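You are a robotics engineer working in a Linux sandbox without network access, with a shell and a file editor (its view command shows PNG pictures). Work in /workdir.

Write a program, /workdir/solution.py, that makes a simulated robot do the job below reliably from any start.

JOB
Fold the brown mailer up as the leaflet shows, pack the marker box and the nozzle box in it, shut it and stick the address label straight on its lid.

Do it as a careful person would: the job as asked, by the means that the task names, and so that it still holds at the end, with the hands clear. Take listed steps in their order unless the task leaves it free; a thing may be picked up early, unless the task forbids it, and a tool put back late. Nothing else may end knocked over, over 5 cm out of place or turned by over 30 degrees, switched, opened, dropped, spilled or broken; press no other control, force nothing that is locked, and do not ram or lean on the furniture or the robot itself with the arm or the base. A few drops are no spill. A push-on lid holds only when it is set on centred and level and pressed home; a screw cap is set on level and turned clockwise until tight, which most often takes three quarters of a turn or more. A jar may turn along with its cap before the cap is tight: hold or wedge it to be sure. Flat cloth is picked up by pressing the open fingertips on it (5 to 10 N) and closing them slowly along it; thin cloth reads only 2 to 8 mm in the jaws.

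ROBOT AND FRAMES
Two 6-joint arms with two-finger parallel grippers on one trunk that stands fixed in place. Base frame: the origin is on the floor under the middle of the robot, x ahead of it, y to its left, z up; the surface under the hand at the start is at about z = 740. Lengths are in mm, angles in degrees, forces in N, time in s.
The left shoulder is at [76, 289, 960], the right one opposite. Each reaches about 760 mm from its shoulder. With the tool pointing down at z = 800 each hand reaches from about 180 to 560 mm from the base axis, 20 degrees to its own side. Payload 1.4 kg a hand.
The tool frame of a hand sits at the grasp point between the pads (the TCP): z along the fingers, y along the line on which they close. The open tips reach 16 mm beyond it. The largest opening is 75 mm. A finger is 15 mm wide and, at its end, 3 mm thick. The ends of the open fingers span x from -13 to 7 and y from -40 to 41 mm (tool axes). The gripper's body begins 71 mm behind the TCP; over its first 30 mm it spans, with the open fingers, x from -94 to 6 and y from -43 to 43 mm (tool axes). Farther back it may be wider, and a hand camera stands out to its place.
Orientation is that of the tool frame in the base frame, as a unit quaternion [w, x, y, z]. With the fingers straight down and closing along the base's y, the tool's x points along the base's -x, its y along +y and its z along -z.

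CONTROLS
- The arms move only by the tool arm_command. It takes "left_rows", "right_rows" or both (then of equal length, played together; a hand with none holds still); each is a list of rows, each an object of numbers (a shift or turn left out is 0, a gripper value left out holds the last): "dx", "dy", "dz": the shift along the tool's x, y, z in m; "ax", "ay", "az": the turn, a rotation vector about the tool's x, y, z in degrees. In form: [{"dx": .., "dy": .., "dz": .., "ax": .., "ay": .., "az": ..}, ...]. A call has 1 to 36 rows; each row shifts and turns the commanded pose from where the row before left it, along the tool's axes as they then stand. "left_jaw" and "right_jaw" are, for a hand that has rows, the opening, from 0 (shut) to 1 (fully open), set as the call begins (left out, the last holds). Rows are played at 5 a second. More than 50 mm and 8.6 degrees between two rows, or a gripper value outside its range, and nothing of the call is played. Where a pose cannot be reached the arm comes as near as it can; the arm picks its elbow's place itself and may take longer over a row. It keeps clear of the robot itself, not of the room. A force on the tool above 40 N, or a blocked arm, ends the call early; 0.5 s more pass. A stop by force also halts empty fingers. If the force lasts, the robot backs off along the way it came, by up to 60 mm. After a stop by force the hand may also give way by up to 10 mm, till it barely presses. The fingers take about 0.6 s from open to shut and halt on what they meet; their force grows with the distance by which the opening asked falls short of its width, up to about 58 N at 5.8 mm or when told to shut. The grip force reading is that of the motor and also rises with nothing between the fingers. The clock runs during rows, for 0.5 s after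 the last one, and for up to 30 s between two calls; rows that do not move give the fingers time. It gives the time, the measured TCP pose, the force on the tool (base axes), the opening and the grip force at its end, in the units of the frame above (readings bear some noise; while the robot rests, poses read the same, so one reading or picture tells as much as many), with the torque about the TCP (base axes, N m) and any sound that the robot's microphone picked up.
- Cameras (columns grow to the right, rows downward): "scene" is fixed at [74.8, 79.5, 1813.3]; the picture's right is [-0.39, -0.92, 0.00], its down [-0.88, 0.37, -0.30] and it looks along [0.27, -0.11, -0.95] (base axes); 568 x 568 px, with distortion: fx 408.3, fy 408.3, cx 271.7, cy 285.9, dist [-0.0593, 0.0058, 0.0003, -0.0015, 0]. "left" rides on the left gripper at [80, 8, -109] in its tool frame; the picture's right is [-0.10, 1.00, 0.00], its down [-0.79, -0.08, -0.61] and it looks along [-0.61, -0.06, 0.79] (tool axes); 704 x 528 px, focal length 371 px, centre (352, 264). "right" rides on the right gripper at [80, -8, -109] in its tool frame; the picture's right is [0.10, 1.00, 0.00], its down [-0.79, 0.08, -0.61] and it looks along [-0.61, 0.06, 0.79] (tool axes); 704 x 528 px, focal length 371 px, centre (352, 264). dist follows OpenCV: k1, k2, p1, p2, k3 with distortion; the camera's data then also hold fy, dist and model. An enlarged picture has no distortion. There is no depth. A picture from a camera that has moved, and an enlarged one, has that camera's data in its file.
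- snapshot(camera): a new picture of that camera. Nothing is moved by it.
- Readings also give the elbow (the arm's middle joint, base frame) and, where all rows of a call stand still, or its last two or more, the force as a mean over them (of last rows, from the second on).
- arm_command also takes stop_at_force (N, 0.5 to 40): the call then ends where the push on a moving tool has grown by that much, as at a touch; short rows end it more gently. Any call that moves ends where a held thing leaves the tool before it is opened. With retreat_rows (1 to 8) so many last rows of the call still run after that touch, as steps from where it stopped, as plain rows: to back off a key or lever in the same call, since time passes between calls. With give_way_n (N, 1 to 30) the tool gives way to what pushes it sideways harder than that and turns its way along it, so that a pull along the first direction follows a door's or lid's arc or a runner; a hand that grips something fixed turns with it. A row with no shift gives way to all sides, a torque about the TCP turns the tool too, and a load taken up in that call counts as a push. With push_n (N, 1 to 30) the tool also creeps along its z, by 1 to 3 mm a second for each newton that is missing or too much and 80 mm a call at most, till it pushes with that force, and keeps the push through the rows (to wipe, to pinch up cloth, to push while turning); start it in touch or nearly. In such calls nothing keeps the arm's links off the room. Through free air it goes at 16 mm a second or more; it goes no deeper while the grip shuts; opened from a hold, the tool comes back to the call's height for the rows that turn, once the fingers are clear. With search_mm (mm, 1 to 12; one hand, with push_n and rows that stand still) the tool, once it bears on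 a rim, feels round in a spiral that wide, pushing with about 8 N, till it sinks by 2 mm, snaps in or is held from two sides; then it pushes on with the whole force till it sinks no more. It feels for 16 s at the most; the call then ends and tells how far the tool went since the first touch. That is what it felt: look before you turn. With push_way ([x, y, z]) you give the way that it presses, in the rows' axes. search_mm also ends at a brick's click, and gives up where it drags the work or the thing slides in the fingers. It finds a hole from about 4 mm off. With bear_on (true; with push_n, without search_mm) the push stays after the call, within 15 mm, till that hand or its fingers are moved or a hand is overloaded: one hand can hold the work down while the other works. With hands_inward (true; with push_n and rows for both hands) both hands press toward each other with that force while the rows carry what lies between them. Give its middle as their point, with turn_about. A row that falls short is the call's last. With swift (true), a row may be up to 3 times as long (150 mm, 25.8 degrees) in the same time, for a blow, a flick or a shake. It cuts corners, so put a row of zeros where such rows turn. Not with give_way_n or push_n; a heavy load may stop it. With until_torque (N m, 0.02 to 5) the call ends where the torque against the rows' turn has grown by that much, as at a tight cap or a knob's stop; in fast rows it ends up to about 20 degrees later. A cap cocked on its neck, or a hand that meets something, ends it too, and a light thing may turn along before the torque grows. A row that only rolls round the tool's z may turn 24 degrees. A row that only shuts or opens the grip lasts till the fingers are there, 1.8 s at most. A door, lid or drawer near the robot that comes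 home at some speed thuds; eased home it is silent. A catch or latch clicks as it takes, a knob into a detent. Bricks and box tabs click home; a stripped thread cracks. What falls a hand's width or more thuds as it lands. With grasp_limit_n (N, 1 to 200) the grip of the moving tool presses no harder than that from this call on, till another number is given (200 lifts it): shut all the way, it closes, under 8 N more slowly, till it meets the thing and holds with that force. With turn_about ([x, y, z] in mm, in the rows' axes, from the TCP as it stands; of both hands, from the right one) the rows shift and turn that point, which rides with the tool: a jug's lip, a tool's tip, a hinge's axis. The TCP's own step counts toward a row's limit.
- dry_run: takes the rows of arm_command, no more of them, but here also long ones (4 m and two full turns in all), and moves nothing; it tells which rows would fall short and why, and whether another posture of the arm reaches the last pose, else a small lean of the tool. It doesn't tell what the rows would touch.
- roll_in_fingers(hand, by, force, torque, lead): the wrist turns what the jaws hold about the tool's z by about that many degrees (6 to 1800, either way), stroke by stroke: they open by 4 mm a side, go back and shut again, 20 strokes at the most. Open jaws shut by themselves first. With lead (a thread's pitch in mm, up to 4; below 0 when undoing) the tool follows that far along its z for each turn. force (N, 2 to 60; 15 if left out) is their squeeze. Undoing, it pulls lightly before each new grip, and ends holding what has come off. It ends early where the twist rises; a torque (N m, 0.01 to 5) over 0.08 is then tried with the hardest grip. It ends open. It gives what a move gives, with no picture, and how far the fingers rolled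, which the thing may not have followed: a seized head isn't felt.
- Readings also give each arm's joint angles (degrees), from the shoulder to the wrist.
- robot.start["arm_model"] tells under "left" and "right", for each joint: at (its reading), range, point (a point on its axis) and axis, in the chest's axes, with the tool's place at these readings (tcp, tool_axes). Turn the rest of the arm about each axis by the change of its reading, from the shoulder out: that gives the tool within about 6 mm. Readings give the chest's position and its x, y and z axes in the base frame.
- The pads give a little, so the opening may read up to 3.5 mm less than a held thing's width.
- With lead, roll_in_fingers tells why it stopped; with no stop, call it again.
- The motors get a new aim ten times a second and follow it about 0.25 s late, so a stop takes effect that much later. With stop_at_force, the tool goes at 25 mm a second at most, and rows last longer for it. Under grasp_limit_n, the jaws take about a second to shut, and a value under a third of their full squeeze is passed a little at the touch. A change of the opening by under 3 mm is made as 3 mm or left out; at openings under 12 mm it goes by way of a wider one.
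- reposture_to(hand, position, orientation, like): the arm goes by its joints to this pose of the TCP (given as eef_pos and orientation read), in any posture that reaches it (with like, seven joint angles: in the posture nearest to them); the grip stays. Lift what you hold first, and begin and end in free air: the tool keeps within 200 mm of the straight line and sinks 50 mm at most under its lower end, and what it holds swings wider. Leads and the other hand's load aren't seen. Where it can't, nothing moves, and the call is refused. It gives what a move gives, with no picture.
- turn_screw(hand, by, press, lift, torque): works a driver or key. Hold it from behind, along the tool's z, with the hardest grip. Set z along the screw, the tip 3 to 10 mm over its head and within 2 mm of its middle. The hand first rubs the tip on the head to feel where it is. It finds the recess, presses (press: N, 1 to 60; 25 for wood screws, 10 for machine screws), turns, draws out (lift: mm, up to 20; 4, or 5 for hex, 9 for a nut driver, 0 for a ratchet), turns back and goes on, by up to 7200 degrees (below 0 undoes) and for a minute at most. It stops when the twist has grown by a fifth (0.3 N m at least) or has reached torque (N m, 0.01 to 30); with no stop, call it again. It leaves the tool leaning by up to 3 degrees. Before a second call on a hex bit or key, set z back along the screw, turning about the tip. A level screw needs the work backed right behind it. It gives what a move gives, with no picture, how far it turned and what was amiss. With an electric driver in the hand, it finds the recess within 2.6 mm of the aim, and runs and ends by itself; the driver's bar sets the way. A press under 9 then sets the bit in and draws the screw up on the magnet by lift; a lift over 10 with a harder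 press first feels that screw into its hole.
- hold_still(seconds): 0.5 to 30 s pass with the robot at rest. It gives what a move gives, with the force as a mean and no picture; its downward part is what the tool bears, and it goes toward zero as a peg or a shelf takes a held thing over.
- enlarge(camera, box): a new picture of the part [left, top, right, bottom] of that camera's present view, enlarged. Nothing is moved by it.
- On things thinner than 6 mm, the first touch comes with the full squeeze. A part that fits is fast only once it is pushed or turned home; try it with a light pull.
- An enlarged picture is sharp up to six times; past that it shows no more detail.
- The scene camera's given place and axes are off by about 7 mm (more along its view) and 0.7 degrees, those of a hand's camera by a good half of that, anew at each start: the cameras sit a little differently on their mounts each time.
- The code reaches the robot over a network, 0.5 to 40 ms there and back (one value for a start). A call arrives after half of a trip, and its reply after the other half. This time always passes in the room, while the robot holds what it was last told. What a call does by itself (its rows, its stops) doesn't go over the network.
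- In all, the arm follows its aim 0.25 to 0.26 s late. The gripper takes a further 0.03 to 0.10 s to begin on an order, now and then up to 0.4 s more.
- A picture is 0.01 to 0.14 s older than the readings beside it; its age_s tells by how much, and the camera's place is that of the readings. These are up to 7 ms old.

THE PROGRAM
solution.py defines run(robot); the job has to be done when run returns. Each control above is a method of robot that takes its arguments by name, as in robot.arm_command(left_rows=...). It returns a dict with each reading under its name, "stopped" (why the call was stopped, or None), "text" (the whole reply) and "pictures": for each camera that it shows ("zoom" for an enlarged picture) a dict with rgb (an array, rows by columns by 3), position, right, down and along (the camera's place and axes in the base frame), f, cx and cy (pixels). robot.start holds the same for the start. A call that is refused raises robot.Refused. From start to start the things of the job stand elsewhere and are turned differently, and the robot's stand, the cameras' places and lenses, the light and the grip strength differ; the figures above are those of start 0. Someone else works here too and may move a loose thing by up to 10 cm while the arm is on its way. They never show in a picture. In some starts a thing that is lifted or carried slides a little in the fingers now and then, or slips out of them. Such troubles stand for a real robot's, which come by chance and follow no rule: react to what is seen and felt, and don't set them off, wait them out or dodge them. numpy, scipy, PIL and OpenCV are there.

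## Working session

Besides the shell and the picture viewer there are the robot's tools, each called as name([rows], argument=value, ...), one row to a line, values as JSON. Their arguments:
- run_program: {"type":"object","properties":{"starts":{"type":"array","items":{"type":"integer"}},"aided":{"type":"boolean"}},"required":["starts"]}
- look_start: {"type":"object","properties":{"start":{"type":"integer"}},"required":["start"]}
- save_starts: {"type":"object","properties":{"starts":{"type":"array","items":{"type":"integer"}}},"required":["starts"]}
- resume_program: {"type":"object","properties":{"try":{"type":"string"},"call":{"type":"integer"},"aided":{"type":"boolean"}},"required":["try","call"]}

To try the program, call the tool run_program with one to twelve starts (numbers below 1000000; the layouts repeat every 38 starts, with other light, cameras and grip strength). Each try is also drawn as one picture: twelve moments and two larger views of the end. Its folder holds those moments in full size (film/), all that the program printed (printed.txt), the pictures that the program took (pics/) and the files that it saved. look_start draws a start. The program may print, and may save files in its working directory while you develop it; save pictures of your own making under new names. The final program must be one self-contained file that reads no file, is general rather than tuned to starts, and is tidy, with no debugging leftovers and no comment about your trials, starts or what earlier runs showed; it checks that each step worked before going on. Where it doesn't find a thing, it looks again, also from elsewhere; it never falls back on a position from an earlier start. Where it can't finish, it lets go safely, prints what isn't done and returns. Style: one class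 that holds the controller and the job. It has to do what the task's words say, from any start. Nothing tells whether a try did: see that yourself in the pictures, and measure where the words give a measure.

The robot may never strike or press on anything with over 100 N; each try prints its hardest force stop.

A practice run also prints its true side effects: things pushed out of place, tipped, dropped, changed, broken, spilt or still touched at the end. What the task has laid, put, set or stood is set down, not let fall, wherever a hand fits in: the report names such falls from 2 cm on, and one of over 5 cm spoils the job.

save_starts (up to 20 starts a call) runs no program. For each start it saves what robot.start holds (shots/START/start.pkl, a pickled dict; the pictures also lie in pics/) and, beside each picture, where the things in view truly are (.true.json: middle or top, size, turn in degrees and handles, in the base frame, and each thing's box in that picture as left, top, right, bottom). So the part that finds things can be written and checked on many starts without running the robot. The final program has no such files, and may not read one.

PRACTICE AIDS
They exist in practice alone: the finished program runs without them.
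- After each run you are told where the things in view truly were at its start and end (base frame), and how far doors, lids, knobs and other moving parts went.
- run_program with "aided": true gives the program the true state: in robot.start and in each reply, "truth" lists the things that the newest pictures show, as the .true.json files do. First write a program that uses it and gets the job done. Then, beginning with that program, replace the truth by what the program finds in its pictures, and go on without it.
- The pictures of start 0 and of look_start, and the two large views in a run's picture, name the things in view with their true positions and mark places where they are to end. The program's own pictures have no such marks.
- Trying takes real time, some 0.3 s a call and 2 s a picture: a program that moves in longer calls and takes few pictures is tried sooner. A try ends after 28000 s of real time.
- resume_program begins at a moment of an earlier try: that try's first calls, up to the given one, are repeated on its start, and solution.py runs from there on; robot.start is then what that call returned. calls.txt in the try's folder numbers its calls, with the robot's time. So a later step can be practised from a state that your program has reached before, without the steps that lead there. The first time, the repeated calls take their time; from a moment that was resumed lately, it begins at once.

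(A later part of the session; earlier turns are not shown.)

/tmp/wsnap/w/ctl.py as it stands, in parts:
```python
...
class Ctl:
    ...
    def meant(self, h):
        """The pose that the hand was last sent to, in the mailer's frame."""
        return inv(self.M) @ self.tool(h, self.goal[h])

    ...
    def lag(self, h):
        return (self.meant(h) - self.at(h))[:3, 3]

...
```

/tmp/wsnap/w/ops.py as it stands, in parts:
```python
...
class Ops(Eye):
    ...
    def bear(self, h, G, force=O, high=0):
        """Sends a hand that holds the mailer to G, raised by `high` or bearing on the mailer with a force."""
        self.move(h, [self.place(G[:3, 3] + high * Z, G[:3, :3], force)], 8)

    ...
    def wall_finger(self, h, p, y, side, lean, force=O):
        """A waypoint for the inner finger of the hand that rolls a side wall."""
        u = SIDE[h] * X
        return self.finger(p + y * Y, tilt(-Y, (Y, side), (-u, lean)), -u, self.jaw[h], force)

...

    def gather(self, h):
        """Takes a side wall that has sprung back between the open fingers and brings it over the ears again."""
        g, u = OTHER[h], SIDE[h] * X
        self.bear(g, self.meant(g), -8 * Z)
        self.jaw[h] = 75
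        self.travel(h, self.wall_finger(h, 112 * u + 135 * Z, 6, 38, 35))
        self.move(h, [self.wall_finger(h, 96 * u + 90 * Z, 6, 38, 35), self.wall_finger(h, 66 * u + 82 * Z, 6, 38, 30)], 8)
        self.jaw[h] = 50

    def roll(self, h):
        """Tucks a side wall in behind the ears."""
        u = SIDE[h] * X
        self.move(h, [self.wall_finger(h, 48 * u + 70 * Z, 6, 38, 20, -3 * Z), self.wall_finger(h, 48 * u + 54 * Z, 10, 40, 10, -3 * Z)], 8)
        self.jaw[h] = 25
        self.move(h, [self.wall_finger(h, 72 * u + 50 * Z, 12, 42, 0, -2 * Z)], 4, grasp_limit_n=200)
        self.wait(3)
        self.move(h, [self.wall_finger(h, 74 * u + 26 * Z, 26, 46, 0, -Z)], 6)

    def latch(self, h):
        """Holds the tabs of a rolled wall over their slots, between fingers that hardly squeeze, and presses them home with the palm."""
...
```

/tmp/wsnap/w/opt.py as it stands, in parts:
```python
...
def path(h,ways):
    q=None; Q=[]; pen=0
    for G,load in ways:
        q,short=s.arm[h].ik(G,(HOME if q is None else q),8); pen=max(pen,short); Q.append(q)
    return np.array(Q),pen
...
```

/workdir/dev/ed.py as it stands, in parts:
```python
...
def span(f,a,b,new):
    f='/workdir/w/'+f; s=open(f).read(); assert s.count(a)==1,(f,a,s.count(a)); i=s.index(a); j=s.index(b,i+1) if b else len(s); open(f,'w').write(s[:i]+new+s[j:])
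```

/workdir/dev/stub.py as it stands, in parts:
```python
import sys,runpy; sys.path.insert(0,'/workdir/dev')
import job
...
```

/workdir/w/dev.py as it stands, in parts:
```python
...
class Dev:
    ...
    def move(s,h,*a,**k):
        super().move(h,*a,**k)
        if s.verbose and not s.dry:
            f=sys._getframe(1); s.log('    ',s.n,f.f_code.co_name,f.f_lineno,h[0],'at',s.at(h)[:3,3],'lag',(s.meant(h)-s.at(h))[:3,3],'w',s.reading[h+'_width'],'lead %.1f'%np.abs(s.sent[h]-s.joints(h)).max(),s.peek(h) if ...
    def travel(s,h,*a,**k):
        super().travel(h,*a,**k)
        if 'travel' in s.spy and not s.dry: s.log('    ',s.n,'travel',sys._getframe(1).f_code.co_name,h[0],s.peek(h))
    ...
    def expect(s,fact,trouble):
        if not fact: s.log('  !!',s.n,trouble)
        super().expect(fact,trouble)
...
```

```bash
cd /workdir; cat > /tmp/e.py <<'EOF'
import sys; sys.path.insert(0,'/workdir/dev'); from ed import *
span('ops.py',"    def gather(self, h):","    def roll(self, h):",'''    def gather(self, h):
        """Pushes a side wall that has sprung back upright with the outer finger, and only then brings the inner one down."""
        g, u = OTHER[h], SIDE[h] * X
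        self.bear(g, self.meant(g), -8 * Z)
        self.jaw[h] = 75
        self.travel(h, self.wall_finger(h, 100 * u + 145 * Z, 6, 38, 38))
        self.move(h, [self.wall_finger(h, x * u + 97 * Z, 6, 38, 38, -push * u) for x, push in ((94, 0), (38, 1.5))], 8)
        self.jaw[h] = 62
        self.move(h, [self.wall_finger(h, 43 * u + 82 * Z, 6, 38, 29, -1.5 * u)], 8)
        self.jaw[h] = 50

''')
sub('ops.py',"""74 * u + 26 * Z, 26, 46, 0, -Z)], 6)
""","""74 * u + 26 * Z, 26, 46, 0, -Z)], 6)
        self.expect(self.lag(h)[2] > -20, f'the {h} wall does not go in behind the ears')
""")
EOF
python /tmp/e.py; tail -13 /tmp/plan_all.txt | cut -c1-250
```

```text
21 (368,-92,-80) [dr -50 380,-150,-80] be be [cr rbe10 425,-105,-115] p1 fw fe fe bw [cr fw10 395,-60,-85] sw sw p p [cr fw10 395,0,-90] w w c [cl fw10 425,0,-65] s1 l1 d 84s
22 (467,-180,-100) [dr -50 380,-120,-100] be be [cr rbe10 425,-105,-115] p1 fw fe fe bw [cr fw10 395,-120,-95] sw sw p p [cr fw10 395,0,-90] w w c s l d 45s
23 (365,56,-93) be be [cr rbe10 425,-75,-80] p fw fe [cr fw10 395,0,-90] fe bw sw [cr fw10 395,-15,-95] sw p p w [cr fw10 395,0,-90] w c s l d 69s
24 (447,-25,-54) be1 [cl lbe10 395,0,-90] be [cr rbe10 425,-75,-80] p fw fe [cr fw10 395,0,-90] fe bw sw sw p p w w c s l d 77s
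25 (470,5,-96) be be p1 fw fe fe [cr fw10 425,-15,-90] bw sw sw p(30,14,-14) p1 [cr fw10 410,0,-90] w w c [cl fw10 440,75,-80] s1 l d 132s
26 (473,-37,-119) be [cr rbe10 395,0,-90] be [cr rbe10 425,-75,-80] p fw fe [cr fw10 395,0,-90] fe bw sw [cr fw10 395,-15,-95] sw p p w [cr fw10 395,0,-90] w c s l d 85s
27 (443,-13,-119) be [cr rbe10 395,0,-90] be [cr rbe10 425,-120,-80] p fw fe [cr fw10 395,0,-90] fe bw sw sw p p w w c s l d 81s
28 (367,80,-109) be be [cl lbe10 425,30,-70] p fw fe [cl fw10 395,0,-90] fe bw sw [cl fw10 380,120,-90] sw p p w [cl fw10 395,0,-90] w c s l8 d 94s
29 (370,-145,-105) be be [cr rbe10 440,-135,-90] p1 fw fe fe bw sw [cr fw10 395,0,-90] sw p p w w c s l d 74s
30 (356,-171,-113) be [cr rbe10 380,-105,-95] be [cr lbe10 440,-165,-90] p1 fw fe [cr fw10 380,-105,-95] fe bw sw [cr fw10 395,0,-90] sw p p w [cr fw10 395,-15,-85] w c [cr fw10 395,-15,-75] s l1 d 127s
31 (325,-120,-73) be [cr rbe10 335,-120,-85] be [cr rbe10 425,-120,-85] p1 fw fe [cr fw10 380,-105,-95] fe bw sw [cr fw10 395,0,-90] sw p p w [cl fw10 380,0,-80] w c [cr fw10 395,-15,-75] s l5 d 91s
32 (284,-226,-83) be1 [cr lbe10 335,-120,-115] be [cr rbe10 380,-150,-105] p5 fw1 fe fe bw [cr fw10 365,-120,-90] sw [cr fw10 395,0,-90] sw p p w [cl fw10 380,0,-80] w c [cr fw10 395,-15,-75] s l1 d 164s
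33 (430,-177,-100) [dr -50 365,-150,-100] be be [cr rbe10 395,-60,-125] p1 fw1 [cr fw10 395,-120,-110] fe fe bw sw sw p p w [cr fw10 395,0,-90] w c s l d 65s
```

resume_program(try="076_start44", call=391, aided=true)

```text
start 44: the program ran to its end; ended at 912 s after 119 calls; force stops 1, the hardest at 40 N; side effects: none; picture: runs/079_start44/film.png
truly, at the start (base frame, mm): brown mailer middle [455.0, -174.0, 741.0], turned -108.0 degrees; marker box middle [460.0, 273.0, 758.0], turned -139.0 degrees; brown mailer inside top [459.0, -176.0, 743.0], turned -108.0 degrees; nozzle box middle [397.0, 218.0, 758.0], turned -139.0 degrees; address label middle [506.0, -484.0, 815.0], turned -69.0 degrees; brown mailer left front ear middle [408.0, -38.0, 741.0], turned to -0.0 degrees (shut 90.0, open 0.0); web order board middle [422.0, 253.0, 744.0], turned -139.0 degrees; brown mailer right front ear middle [336.0, -256.0, 741.0], turned to -0.0 degrees (shut 90.0, open 0.0); brown mailer front wall middle [371.0, -146.0, 741.0], turned to 0.0 degrees (shut 90.0, open 0.0); brown mailer left inner wall middle [517.0, 13.0, 741.0], turned to 0.0 degrees (shut 90.0, open 0.0); brown mailer left wall top middle [506.0, -21.0, 741.0], turned to 0.0 degrees (shut 90.0, open 0.0); brown mailer left outer wall middle [495.0, -55.0, 741.0], turned to -0.0 degrees (shut 90.0, open 0.0); brown mailer right outer wall middle [416.0, -294.0, 741.0], turned to -0.0 degrees (shut 90.0, open 0.0); brown mailer right wall top middle [404.0, -328.0, 741.0], turned to 0.0 degrees (shut 90.0, open 0.0); brown mailer right inner wall middle [393.0, -361.0, 741.0], turned to 0.0 degrees (shut 90.0, open 0.0); brown mailer right back ear middle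 [502.0, -311.0, 741.0], turned to 0.0 degrees (shut 90.0, open 0.0)
truly, at the end (base frame, mm): brown mailer middle [398.0, -201.0, 741.0], turned -82.0 degrees; marker box middle [460.0, 273.0, 758.0], turned -139.0 degrees; brown mailer inside top [402.0, -201.0, 743.0], turned -82.0 degrees; nozzle box middle [397.0, 218.0, 758.0], turned -139.0 degrees; address label middle [506.0, -484.0, 815.0], turned -69.0 degrees; brown mailer right front ear middle [375.0, -302.0, 775.0], turned to 74.7 degrees (shut 90.0, open 0.0); brown mailer right inner wall middle [426.0, -396.0, 741.0], turned to 0.2 degrees (shut 90.0, open 0.0); brown mailer right wall top middle [421.0, -362.0, 742.0], turned to -0.2 degrees (shut 90.0, open 0.0); brown mailer right outer wall middle [415.0, -326.0, 742.0], turned to 0.0 degrees (shut 90.0, open 0.0); brown mailer front wall middle [338.0, -210.0, 773.0], turned to 82.6 degrees (shut 90.0, open 0.0); brown mailer right back ear middle [472.0, -284.0, 781.0], turned to 84.2 degrees (shut 90.0, open 0.0); label feeder middle [543.0, -469.0, 777.0], turned -69.0 degrees; brown mailer right lid wing middle [556.0, -286.0, 823.0], turned to 1.0 degrees (shut 90.0, open 0.0); brown mailer back wall middle [477.0, -190.0, 764.0], turned to 43.1 degrees (shut 90.0, open 0.0); brown mailer left front ear middle [349.0, -115.0, 776.0], turned to 85.2 degrees (shut 90.0, open 0.0); brown mailer left inner wall middle [383.0, -98.0, 813.0], turned to 55.1 degrees (shut 90.0, open 0.0)
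truly, parts that move: brown mailer left front ear turns from 90 (shut) to 0 (open) degrees: -0 at the start, -0 to 110.2 on the way, 85.2 at the end; brown mailer right front ear turns from 90 (shut) to 0 (open) degrees: -0 at the start, -0 to 85.9 on the way, 74.7 at the end; brown mailer front wall turns from 90 (shut) to 0 (open) degrees: 0 at the start, 0 to 82.7 on the way, 82.6 at the end; brown mailer left inner wall turns from 90 (shut) to 0 (open) degrees: 0 at the start, 0 to 93.5 on the way, 55.1 at the end; brown mailer left wall top turns from 90 (shut) to 0 (open) degrees: 0 at the start, -0.6 to 87 on the way, 47.8 at the end; brown mailer left outer wall turns from 90 (shut) to 0 (open) degrees: -0 at the start, -0 to 90.4 on the way, 50.9 at the end; brown mailer right outer wall turns from 90 (shut) to 0 (open) degrees: -0 at the start, -0 to 0.8 on the way, 0 at the end; brown mailer right wall top turns from 90 (shut) to 0 (open) degrees: 0 at the start, -0.4 to 0 on the way, -0.2 at the end
```

```bash
cd /workdir; grep -vE "heave|bear|swing 2|lift|grip.*75|carry|take" runs/079_start44/log.txt | cut -c1-200 | tail -n +14
```

```text
  look 439 step sr moved 111 M(411,-203,-69) err (0,4,0.3) tilt 4 0.04/14 0.12/34 0.47/131 0.63/210 rfe 83/71 row 0/0 rwt 2/0 riw 1/0 liw 63/55 bw 41/42 low 54/? lwt 39/? 2.6s
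== 440 lock the first side wall t=784 real=214 cpu=5
  way side_wall left 0s
  look 445 swing sr moved 1 M(410,-204,-69) err (0,3,0.0) tilt 4 0.58/188 0.61/198 rfe 83/71 1.0s
  grip 447 r 0 -> 2.0 
     451 gather 287 l at [-64.6   6.3  88.5] lag [ -2.9  -0.3 -14.6] w 75.0 lead 2.2 z88.5 | lwt=47 liw=55 rfe=71 low=90 lfe=92 lbe=90 rwt=0 M(-0,-1,0;-1.0,0)
     453 gather 289 l at [-65.7   7.2  81.1] lag [ -4.4  -1.2 -14.1] w 62.0 lead 1.8 z81.1 | lwt=47 liw=55 rfe=71 low=90 lfe=92 lbe=90 rwt=0 M(-0,-1,0;-1.0,0)
     455 roll 295 l at [-70.1   9.2  69.1] lag [ -2.6   0.8 -19.5] w 50.0 lead 3.8 z69.1 | lwt=47 liw=55 low=89 rfe=71 lfe=90 lbe=89 rwt=0 M(0,0,0;-1.0,0)
     457 roll 297 l at [-81.2   9.8  65.6] lag [ -3.4   2.2 -15.6] w 25.2 lead 3.2 z65.6 | lwt=51 liw=55 low=89 lfe=91 rfe=71 lbe=89 rwt=0 M(0,0,0;-1.0,0)
     460 roll 299 l at [-81.4  29.5  64.6] lag [ -5.   -3.5 -38.6] w 25.2 lead 4.3 z64.6 | rbe=82 lwt=50 liw=55 low=90 lbe=90 rfe=71 lfe=92 rwt=0 M(-2,5,0;-4.0,0)
  !! 461 the left wall does not go in behind the ears
  grip 462 l 70 -> 70.4 z49.2 | rbe=82 liw=78 lwt=34 low=87 lbe=89 lfe=110 rfe=71 rwt=0 [87.1 34.7 78.1 tab x31.2 z49.9] M(-2,5,0;-4.0,0)
  PRINT Trouble while trying to lock the first side wall: the left wall does not go in behind the ears.
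  grip 465 r 16.0 -> 16.0 
  look 473 step sr moved 15 M(408,-198,-74) err (-0,0,0.2) 0.44/145 0.75/252 rfe 83/75 fw 77/82 rwt 0/0 riw 0/0 row 0/0 liw 64/55 bw 43/42 low 46/? lwt 39/? 1.1s
== 474 lock the first side wall t=844 real=339 cpu=9
  way side_wall left 0s
  look 477 swing sr moved 1 M(409,-199,-74) err (0,1,0.4) 0.76/295 rfe 83/75 fw 77/82 0.2s
  grip 483 r 0 -> 2.0 
     487 gather 287 l at [-64.1   6.7  88.4] lag [ -3.4  -0.7 -14.5] w 75.0 lead 2.1 z88.4 | lwt=47 liw=55 rfe=75 low=90 lfe=90 lbe=90 M(0,0,0;-0.4,0)
     489 gather 289 l at [-62.9   6.1  81.3] lag [ -7.2  -0.1 -14.4] w 62.0 lead 1.7 z81.3 | lwt=47 liw=55 rfe=75 low=90 lfe=90 lbe=90 M(3,-3,0;0.6,0)
     491 roll 295 l at [-66.5   7.8  69.2] lag [ -6.1   2.2 -19.6] w 50.0 lead 3.7 z69.2 | lwt=47 liw=55 low=89 rfe=75 lfe=89 lbe=89 M(3,-3,0;0.6,0)
     493 roll 297 l at [-78.9   8.3  65.5] lag [ -5.7   3.7 -15.5] w 25.0 lead 2.8 z65.5 | lwt=52 liw=55 low=88 rfe=75 lfe=89 lbe=89 M(3,-3,0;0.6,0)
     496 roll 299 l at [-77.4  36.4  65.4] lag [ -9.1 -10.4 -39.4] w 25.2 lead 3.9 z65.4 | lwt=49 liw=55 lbe=89 low=90 rfe=75 lfe=89 M(2,1,0;-1.4,0)
  !! 497 the left wall does not go in behind the ears
  PRINT Trouble while trying to lock the first side wall: the left wall does not go in behind the ears.
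  grip 501 r 16.0 -> 16.0 
  look 509 step sr moved 31 M(394,-197,-81) err (-0,-0,0.5) 0.35/98 0.78/220 rfe 83/74 riw 0/0 rwt 0/0 row 0/0 fw 77/82 bw 43/43 liw 64/55 low 50/? lwt 40/? 1.0s
== 510 GAVE UP t=911 real=460 cpu=12
```

```bash
cd /workdir; cat solution.py | head -40; wc -l w/*.py; tail -8 /tmp/plan_all.txt; ls runs | tail -5
```

```text
import os; os.environ['OPENBLAS_NUM_THREADS']='1'
import sys; sys.path.insert(0,'/workdir/w')
from job import *
from dev import *
cv2.setNumThreads(1)
class J(Dev,Job):
    verbose=True; limit=3900; until='pack'; tries=3; spy=('roll','lock','gather'); failed=()
    def latch(s,h):
        if s.dry or h in s.failed: return Job.latch(s,h)
        s.failed+=(h,); s.heard=''; s.jaw[h]=17; s.move(h,[s.astride(h,22)]*2,12); s.wait(12)
def run(robot):
    J.main(robot,'076_start44',391)
   298 w/ctl.py
   139 w/dev.py
   314 w/eye.py
   308 w/geo.py
   216 w/job.py
    34 w/label.py
   222 w/lid.py
   335 w/ops.py
    32 w/opt.py
    51 w/stub.py
  1949 total
30 (356,-171,-113) be [cr rbe10 380,-105,-95] be [cr lbe10 440,-165,-90] p1 fw fe [cr fw10 380,-105,-95] fe bw sw [cr fw10 395,0,-90] sw p p w [cr fw10 395,-15,-85] w c [cr fw10 395,-15,-75] s l1 d 127s
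31 (325,-120,-73) be [cr rbe10 335,-120,-85] be [cr rbe10 425,-120,-85] p1 fw fe [cr fw10 380,-105,-95] fe bw sw [cr fw10 395,0,-90] sw p p w [cl fw10 380,0,-80] w c [cr fw10 395,-15,-75] s l5 d 91s
32 (284,-226,-83) be1 [cr lbe10 335,-120,-115] be [cr rbe10 380,-150,-105] p5 fw1 fe fe bw [cr fw10 365,-120,-90] sw [cr fw10 395,0,-90] sw p p w [cl fw10 380,0,-80] w c [cr fw10 395,-15,-75] s l1 d 164s
33 (430,-177,-100) [dr -50 365,-150,-100] be be [cr rbe10 395,-60,-125] p1 fw1 [cr fw10 395,-120,-110] fe fe bw sw sw p p w [cr fw10 395,0,-90] w c s l d 65s
34 (376,-113,-96) be be [cr rbe10 425,-120,-90] p1 fw fe fe bw sw [cr fw10 395,0,-90] sw p p w w c s l d 70s
35 (408,-31,-90) be be [cr rbe10 425,-90,-80] p fw fe [cr fw10 395,-45,-95] fe bw sw [cr fw10 395,30,-90] sw p p w w c s l d 74s
36 (448,85,-124) be [cr rbe10 395,-30,-90] be [cr rbe10 425,-15,-110] p1 fw1 [cr fw10 395,0,-90] fe [cl fw10 395,30,-90] fe bw sw [cl fw10 395,60,-90] sw p1 p1 w [cl fw10 395,0,-90] w c s l d 75s
37 (380,-65,-96) be be [cr rbe10 425,-120,-90] p1 fw fe fe bw sw [cr fw10 395,30,-90] sw p p w w c [cl fw10 395,30,-75] s l5 d 153s
076_start63
076_start73
077_start44
078_start44
079_start44
```

```bash
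cd /workdir; cat w/ops.py
```

```text
from eye import *


class Ops(Eye):
    # ---- handling the mailer

    def finger(self, p, R, toward, jaw, force=O):
        """A waypoint that puts the pad of the finger on the side `toward` at p."""
        back = -np.sign(R[:, 1] @ toward) * R[:, 1] * jaw / 2
        return self.place(p + back, R, force, np.cross(-back, force))

    def verify(self):
        """Looks again with the hands close to the mailer, and gives up the move if the mailer has gone."""
        self.expect(self.look() < 20, 'the mailer has moved')

    def hold(self, h, p, jaw=75, lean=35, force=15, turn=0, against=O):
        """Presses the mailer down at p with both fingertips."""
        p, best = np.array([*p, 0.])[:3], (-99, np.eye(3))
        for more, round_by in ((0, 0), (9, 0), (15, -20), (0, -30), (-14, 0), (0, 30), (-14, -40), (15, -55)):
            out = heading((turn + round_by) * SIDE[h]) * SIDE[h]
            R = tilt(out, (-out, min(lean + more, 40)))
            low, high = (self.solve(h, self.M @ pose(P, R)) for P in (p, p + 35 * Z - 10 * out))
            room = -99 if low is None or high is None else min(
                self.clearance(h, low, jaw, ['fingers']), 60 * (1.1 - yielding(self.arm[h], low, np.r_[-force * Z, O])[1]))
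            best = (room, R) if room > best[0] + 4 else best
            if best[0] > 6:
                break
        R = best[1]
        self.travel(h, self.place(p + 35 * Z, R), jaw)
        self.verify()
        self.move(h, [self.place(p + 12 * Z, R)])
        self.settle(h, 2)
        self.move(h, [self.place(p + 5 * Z, R), self.place(p + 4 * Z, R, against - force * Z)], 12)

    def bear(self, h, G, force=O, high=0):
        """Sends a hand that holds the mailer to G, raised by `high` or bearing on the mailer with a force."""
        self.move(h, [self.place(G[:3, 3] + high * Z, G[:3, :3], force)], 8)

    def take(self, h, name, camera, lean):
        """Pinches an upright flap from above; gives the place and the orientation of the grip."""
        panel, F = PANELS[name], folded(np.eye(4), self.angles)[name]
        p = put(F, panel.hinge + (26 * panel.out + 86 * Y if 'ear' in name else 42 * panel.out + 45 * camera))
        across = np.eye(3) - np.outer(F[:3, 2], F[:3, 2])
        R = frame(across @ tilt(camera, (-camera, lean))[:, 2], across @ camera)
        self.travel(h, self.place(p - 55 * R[:, 2], R), 28)
        self.verify()
        self.move(h, [self.place(p, R)], 10)
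        self.settle(h, 1.5)
        self.pinch(h, name, 30)
        return p, R

    def release(self, h):
        self.grip(h, 24)
        self.lift(h, 55, -self.meant(h)[:3, 2])

    def carry(self, M, h, *handle):
        """Moves the mailer to M by a flap."""
        p, R = self.take(h, *handle)
        self.move(h, [self.place(p + Z, R)])
        self.where['mailer'] = M
        self.move(h, [self.place(p + Z, R)], 12, 3)
        self.settle(h, 2)
        self.release(h)

    def drag(self, M, h, turn):
        """Shifts the mailer to M under two fingertips, in short pulls that let no force build up."""
        shut = self.angles['lid'] > 80
        self.hold(h, (0, 0, 63 * shut), 60, 12, 7, turn)
        G, pressed, friction = self.meant(h), self.at(h), 3.
        for _ in range(30):
            way = put(inv(self.M), M[:3, 3])
            if np.linalg.norm(way) < 4:
                break
            self.where['mailer'] = self.M @ pose(way * min(1, 14 / np.linalg.norm(way)))
            self.bear(h, G, friction * unit(way) - 7 * Z)
            behind = (pressed - self.at(h))[:3, 3] * [1, 1, 0] * (not self.dry)
            self.where['mailer'], friction = self.M @ pose(-behind), np.clip(friction + .1 * behind @ unit(way), 1, 8)
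        self.bear(h, G, -7 * Z)
        self.lift(h)

    def peel(self, h, holder, push=7.5, jaw=32):
        """Raises a flat back ear by the friction of one pad on its edge, far enough for it to stay off the table."""
        g, u, name, top = OTHER[h], SIDE[h] * X, f'{h} back ear', 44
        hinge = 89.9 * u + 82 * Y + .5 * Z

        def way(a, inward=0, up=0, out=0, high=0, leaning=None):
            R = tilt(-Y, (Y, 10), (-u, 8 + max(0, (leaning or a) - 14) * .55))
            G = self.finger(hinge + swung(u, a, 52.1 + out) + high * Z, R, u, jaw)[0]
            return G, self.place(O, R, swung(u, a, -inward, up))[1]

        self.travel(h, way(0, out=8, high=30), jaw)
        self.hold(g, *holder, against=u * push / 4)
        self.verify()
        self.move(h, [way(0, out=5, high=7)], 6)
        self.settle(h)
        self.move(h, [way(0, 0, -2, 3), way(0, 0, -4, 3)], 4)
        self.move(h, [way(0, 5, -4), way(0, push, -4)], 4, firm=True)
        for angles in ((0, 1, 2, 4, 7, 10, 13), (15, 17, 19), (22, 25, 28), (33, 38, top)):
            self.move(h, [way(a, push * (1 - max(0, a - 24) / 60), push / 4 * min(1, (a + 1) / 14)) for a in angles], 4)
            self.expect(self.lag(h) @ swung(u, angles[-1], 1) < 18, f'the {h} hand slipped off the {name}')
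        self.wait(4)
        self.move(h, [way(top * .7, 4, 1, leaning=top)] + [way(top * .45, out=out, high=high, leaning=top) for out, high in ((0, 0), (15, 0), (15, 35))], 8)
        self.angles[name] = 22.

    def prise(self, h, lean, slope):
        """Slips a finger under the flat front wall while the other hand lifts the blank by an ear, then bends the wall up."""
        g, u, top, force = OTHER[h], SIDE[h] * X, 66, 4.

        def way(a, up=0, off=O):
            R = tilt(u, (-u, 15), (Y, np.interp(a, (20, top), (slope, 24))))
            p = 34 * u - 56.4 * Y + swung(-Y, a, 64.8) + 19 * R[:, 2] + off
            return self.finger(p, R, -Y, self.jaw[h], swung(-Y, a, -.3 * up, up))

        if self.dry and slope < 40:
            self.dry.room = -6                                   # the wall rests less surely on a steep finger: a last resort
        self.jaw[h] = 75
        self.travel(h, way(17, off=40 * Z - 26 * Y))
        p, R = self.take(g, f'{g} back ear', -Y, lean)
        self.move(h, [way(17, off=4 * Z - 26 * Y)], 10)
        self.move(g, [self.place(p + 50 * Z, rot(X * -3) @ R)], 8)
        self.move(h, [way(17)], 6)
        self.settle(h, 1.5)
        for high in (24, 16, 9, 3):
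            if self.lag(g)[2] > -6:
                self.move(g, [self.place(p + high * Z, R)], 6)
        self.release(g)
        self.hold(g, -28 * u + 5 * Y, 36, 35, 16, 10)
        for a in np.linspace(24, top, 5):
            self.move(h, [way(a, force)], 5)
            force = np.clip(force + .15 * self.lag(h) @ swung(-Y, a, 0, 1), 1, 9)
        self.wait(5)
        self.move(h, [way(48, force / 2), way(30), way(30, off=-22 * Y), way(30, off=50 * Z - 22 * Y)], 8)
        self.angles['front wall'] = 33.

    def fold(self, h, name, along, length, camera, holder, side, force):
        """Pushes a raised flap over as far as it goes, so that it springs back to about upright."""
        u, rest, top = PANELS[name].out, np.clip(self.angles[name], 12, 70), 145
        hinge = PANELS[name].hinge + along

        def way(a, inward=0, up=0, off=O):
            p = hinge + swung(u, a, length) + swung(u, max(a, 65), -13, -4)
            p[2] = max(p[2], 2.5 + 6 * np.sin(np.radians(side)))
            return self.place(p + off, tilt(camera, (-camera, side), (-u, np.interp(a, (30, 90), (20, 30)))), swung(u, a, -inward, up))

        self.travel(h, way(rest, off=14 * u + 30 * Z), 0)
        if holder:
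            self.hold(OTHER[h], *holder)
        self.verify()
        self.move(h, [way(rest, off=12 * u)], 8)
        self.settle(h, 1.5)
        self.move(h, [way(rest), way(rest, 3 * (rest < 40))] +
                  [way(a, np.interp(a, (20, 60), (force, 0)), .8 * force) for a in np.arange(rest + 4, 60, 8)], 5)
        for a in np.linspace(72, top, 6):
            self.move(h, [way(a, 0, force)], 6)
            force = np.clip(force + .15 * self.lag(h) @ swung(u, a, 0, 1), 1, 12)
        self.wait(8)
        self.angles[name] = 83. if self.lag(h) @ swung(u, top, 0, 1) < 7.5 else 68.
        self.move(h, [way(top - 75 * t, 0, force * (1 - t)) for t in (.2, .4, .6, .8, 1)] + [way(top - 75, off=8 * u + 40 * Z)], 10)

    def front_wall(self, h):
        u = SIDE[h] * X
        self.fold(h, 'front wall', 68 * u, 64.8, u, (35 * Y - 15 * u, 16, 40, 16, 20), 25, 4.5)

    def back_ear(self, h):
        name, holder = f'{h} back ear', (45 * Y, 75, 25, 15, 0)
        if self.angles[name] < 14:
            self.peel(h, holder)
            holder = None
        self.fold(h, name, 84 * Y, 52.1, -Y, holder, 12, 2.5)

    def front_ear(self, side, h):
        """Pinches an ear of the upright front wall from above and twists it in."""
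        g, name = SIDE[side], f'{side} front ear'
        rest = np.clip(self.angles[name], 0, 70)
        skew = max(0, 20 - rest)

        def way(ear, wall=86, high=0, skew=0):
            up = swung(-Y, wall, 1)
            p = np.array([g * 89.9, -56.4, MID]) + up * (38 + high) + rot(up * g * ear) @ X * g * 28
            return self.place(p, frame(-up, rot(up * g * (ear + skew)) @ X * -g))

        self.hold(OTHER[h], (-SIDE[h] * 165, 5), force=15)
        self.travel(h, way(rest, self.angles['front wall'], 50, skew), 32)
        self.verify()
        self.move(h, [way(rest, self.angles['front wall'], 0, skew)], 10)
        self.settle(h, 1.5)
        self.pinch(h, name, 25)
        self.move(h, [way(a) for a in np.linspace(rest + skew, 150, 14)], turn=5)
        self.wait(8)
        self.move(h, [way(a) for a in (135, 120, 105, 90, 85)])
        self.grip(h, 25)
        self.move(h, [way(85, high=55)])
        self.angles[name] = 85.

    def pinch(self, h, name, limit=200, least=1.):
        self.expect(self.grip(h, 0, limit) > least, f'the {h} hand missed the {name}')

    def swing(self, h, keep=False):
        """Turns the back wall up by an ear, as far as the wrist goes. Unless it is kept, it is let spring back."""
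        g, name, rest = SIDE[h], f'{h} back ear', np.clip(self.angles['back wall'], 0, 88)
        slant = 42 if keep else min(rest, 42)
        top = 48 + slant

        def way(b, press=0, high=0):
            F = folded(np.eye(4), {'back wall': b, name: self.angles[name]})[name]
            z, x = F[:3, :3] @ heading(slant * g) * -g, F[:3, :3] @ rot(Z * slant * g) @ -Y
            p = put(F, [g * (89.9 + 22), 56.4 + 26, MID]) - z * high
            return self.place(p, frame(z, x), -press * Z, X * press * (56.6 + p[1]))

        self.travel(h, way(rest, high=55), 26)
        self.verify()
        self.move(h, [way(rest)], 10)
        self.settle(h, 1.5)
        self.pinch(h, name)
        self.move(h, [way(b, min(3, .2 * (b - rest)) if rest < 5 else 2 * (b - rest) / (top - rest)) for b in np.linspace(rest, top, 10)[1:]], turn=3)
        self.angles['back wall'] = top
        if not keep:
            self.wait(8)
            self.angles['back wall'] = end = max(rest, .65 * (top - 13))
            self.move(h, [way(b, 2 * (b - end) / (top - end)) for b in np.linspace(top, end, 5)[1:]], turn=4)
            self.grip(h, 26)
            self.move(h, [way(end, high=55)])

    def back_wall(self, h):
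        """Creases the back wall, stroke by stroke, till it stays well up."""
        self.hold(OTHER[h], (-30 * SIDE[h], -10), 50, 30, 15)
        for _ in range(5):
            if self.angles['back wall'] < 39:
                self.swing(h)
                self.look('back wall')

    def side_wall(self, h):
        """Locks a side wall. The other hand holds the back wall up by its ear, or the mailer by the wall that is locked."""
        g = OTHER[h]
        if g in self.locked:
            self.travel(g, self.astride(g, 90), 34)
            self.verify()
            self.move(g, [self.astride(g, 45), self.astride(g, 22)], 10)
            self.settle(g, 2)
            self.pinch(g, f'{g} wall', least=4)
        else:
            self.swing(g, True)
        (self.gather if self.angles[f'{h} inner wall'] > 30 else self.heave)(h)
        self.lock(h)

    def astride(self, h, z, press=0):
        """A waypoint with the fingers on both sides of a rolled wall, and the palm on its top when z is low."""
        R = tilt(-Y, (Y, 46))
        return self.place(90 * SIDE[h] * X + 28 * Y + z * Z, R, -press * Z, np.cross(R @ [6, 0, -87], -press * Z))

    def wall_finger(self, h, p, y, side, lean, force=O):
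        """A waypoint for the inner finger of the hand that rolls a side wall."""
        u = SIDE[h] * X
        return self.finger(p + y * Y, tilt(-Y, (Y, side), (-u, lean)), -u, self.jaw[h], force)

    def heave(self, h):
        """Slips a finger under a side wall while the other hand lifts the mailer, raises the wall and bends it over the ears."""
        g = OTHER[h]
        u, held = SIDE[h] * X, self.meant(g)
        hinge, raised = 93.2 * u + MID * Z, pose(held[:3, 3], rot(Y * -3 * SIDE[h] * (g in self.locked)) @ held[:3, :3])

        def rising(a, force=1.5, off=O):
            lean = np.interp(a, (10, 60), (32, 20))
            p = hinge + swung(u, a, 135) + swung(u, max(a, 85 - lean), -np.interp(a, (20, 90), (21, 28)), -4)
            return self.wall_finger(h, p + off, np.interp(a, (15, 60), (24, 6)), np.interp(a, (10, 70), (8, 38)), lean, swung(u, a, 0, force))

        self.jaw[h] = 0
        self.travel(h, rising(10, 0, 24 * u + 35 * Z))
        self.bear(g, raised, high=38)
        self.move(h, [rising(10, 0, 18 * u)], 8)
        self.settle(h, 1.5)
        self.move(h, [rising(10, 0), rising(18, .5)], 6)
        self.bear(g, held)
        self.bear(g, held, -8 * Z)
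        self.move(h, [rising(a) for a in np.linspace(24, 60, 6)], 8)
        for self.jaw[h] in (14, 32, 50):
            self.move(h, [rising(60)] * 2, 8)
        self.move(h, [rising(a) for a in (70, 80, 90)] +
                  [self.wall_finger(h, hinge + 65 * Z - 3 * u + swung(u, a, 42, -4), 6, 38, 20, swung(u, a, 0, 3)) for a in (105, 130, 155)], 8)

    def gather(self, h):
        """Pushes a side wall that has sprung back upright with the outer finger, and only then brings the inner one down."""
        g, u = OTHER[h], SIDE[h] * X
        self.bear(g, self.meant(g), -8 * Z)
        self.jaw[h] = 75
        self.travel(h, self.wall_finger(h, 100 * u + 145 * Z, 6, 38, 38))
        self.move(h, [self.wall_finger(h, x * u + 97 * Z, 6, 38, 38, -push * u) for x, push in ((94, 0), (38, 1.5))], 8)
        self.jaw[h] = 62
        self.move(h, [self.wall_finger(h, 43 * u + 82 * Z, 6, 38, 29, -1.5 * u)], 8)
        self.jaw[h] = 50

    def roll(self, h):
        """Tucks a side wall in behind the ears."""
        u = SIDE[h] * X
        self.move(h, [self.wall_finger(h, 48 * u + 70 * Z, 6, 38, 20, -3 * Z), self.wall_finger(h, 48 * u + 54 * Z, 10, 40, 10, -3 * Z)], 8)
        self.jaw[h] = 25
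        self.move(h, [self.wall_finger(h, 72 * u + 50 * Z, 12, 42, 0, -2 * Z)], 4, grasp_limit_n=200)
        self.wait(3)
        self.move(h, [self.wall_finger(h, 74 * u + 26 * Z, 26, 46, 0, -Z)], 6)
        self.expect(self.lag(h)[2] > -20, f'the {h} wall does not go in behind the ears')

    def latch(self, h):
        """Holds the tabs of a rolled wall over their slots, between fingers that hardly squeeze, and presses them home with the palm."""
        self.heard, press = '', 21
        for width in (10.3, 9.8, 10.7, 10, 9.4, 10.4, 11.1, 9.9, 10.6, 9.2) * 2:
            try:
                self.jaw[h] = 15
                self.move(h, [self.astride(h, 19)] * 2, 12)
                self.grip(h, width)
                self.move(h, [self.astride(h, 15, 3)] + [self.astride(h, 14, press)] * 4, 12)
            except RuntimeError:
                press -= 2
                if self.dry or press < 15:
                    raise
            if 'click' in self.heard or self.dry:
                return

    def lock(self, h):
        """Rolls a raised side wall in and latches it. If that fails, the hand opens wide, so as not to take the mailer along."""
        self.angles.update({f'{h} outer wall': 51., f'{h} wall top': 40., f'{h} inner wall': 63.})
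        try:
            self.roll(h)
            self.latch(h)
            self.grip(h, 16)
            self.wait(3)
            self.expect('click' in self.heard, f'the {h} wall did not click home')
        except RuntimeError:
            if not self.dry:
                self.grip(h, 70)
                self.lift(h, 90)
            raise
        self.move(h, [self.astride(h, 22)], 12)
        self.locked += (h,)
        self.angles.update({f'{h} {name}': 90. for name in ('outer wall', 'wall top', 'inner wall', 'front ear', 'back ear')})
        self.angles.update({'front wall': 90., 'back wall': 90.})
```

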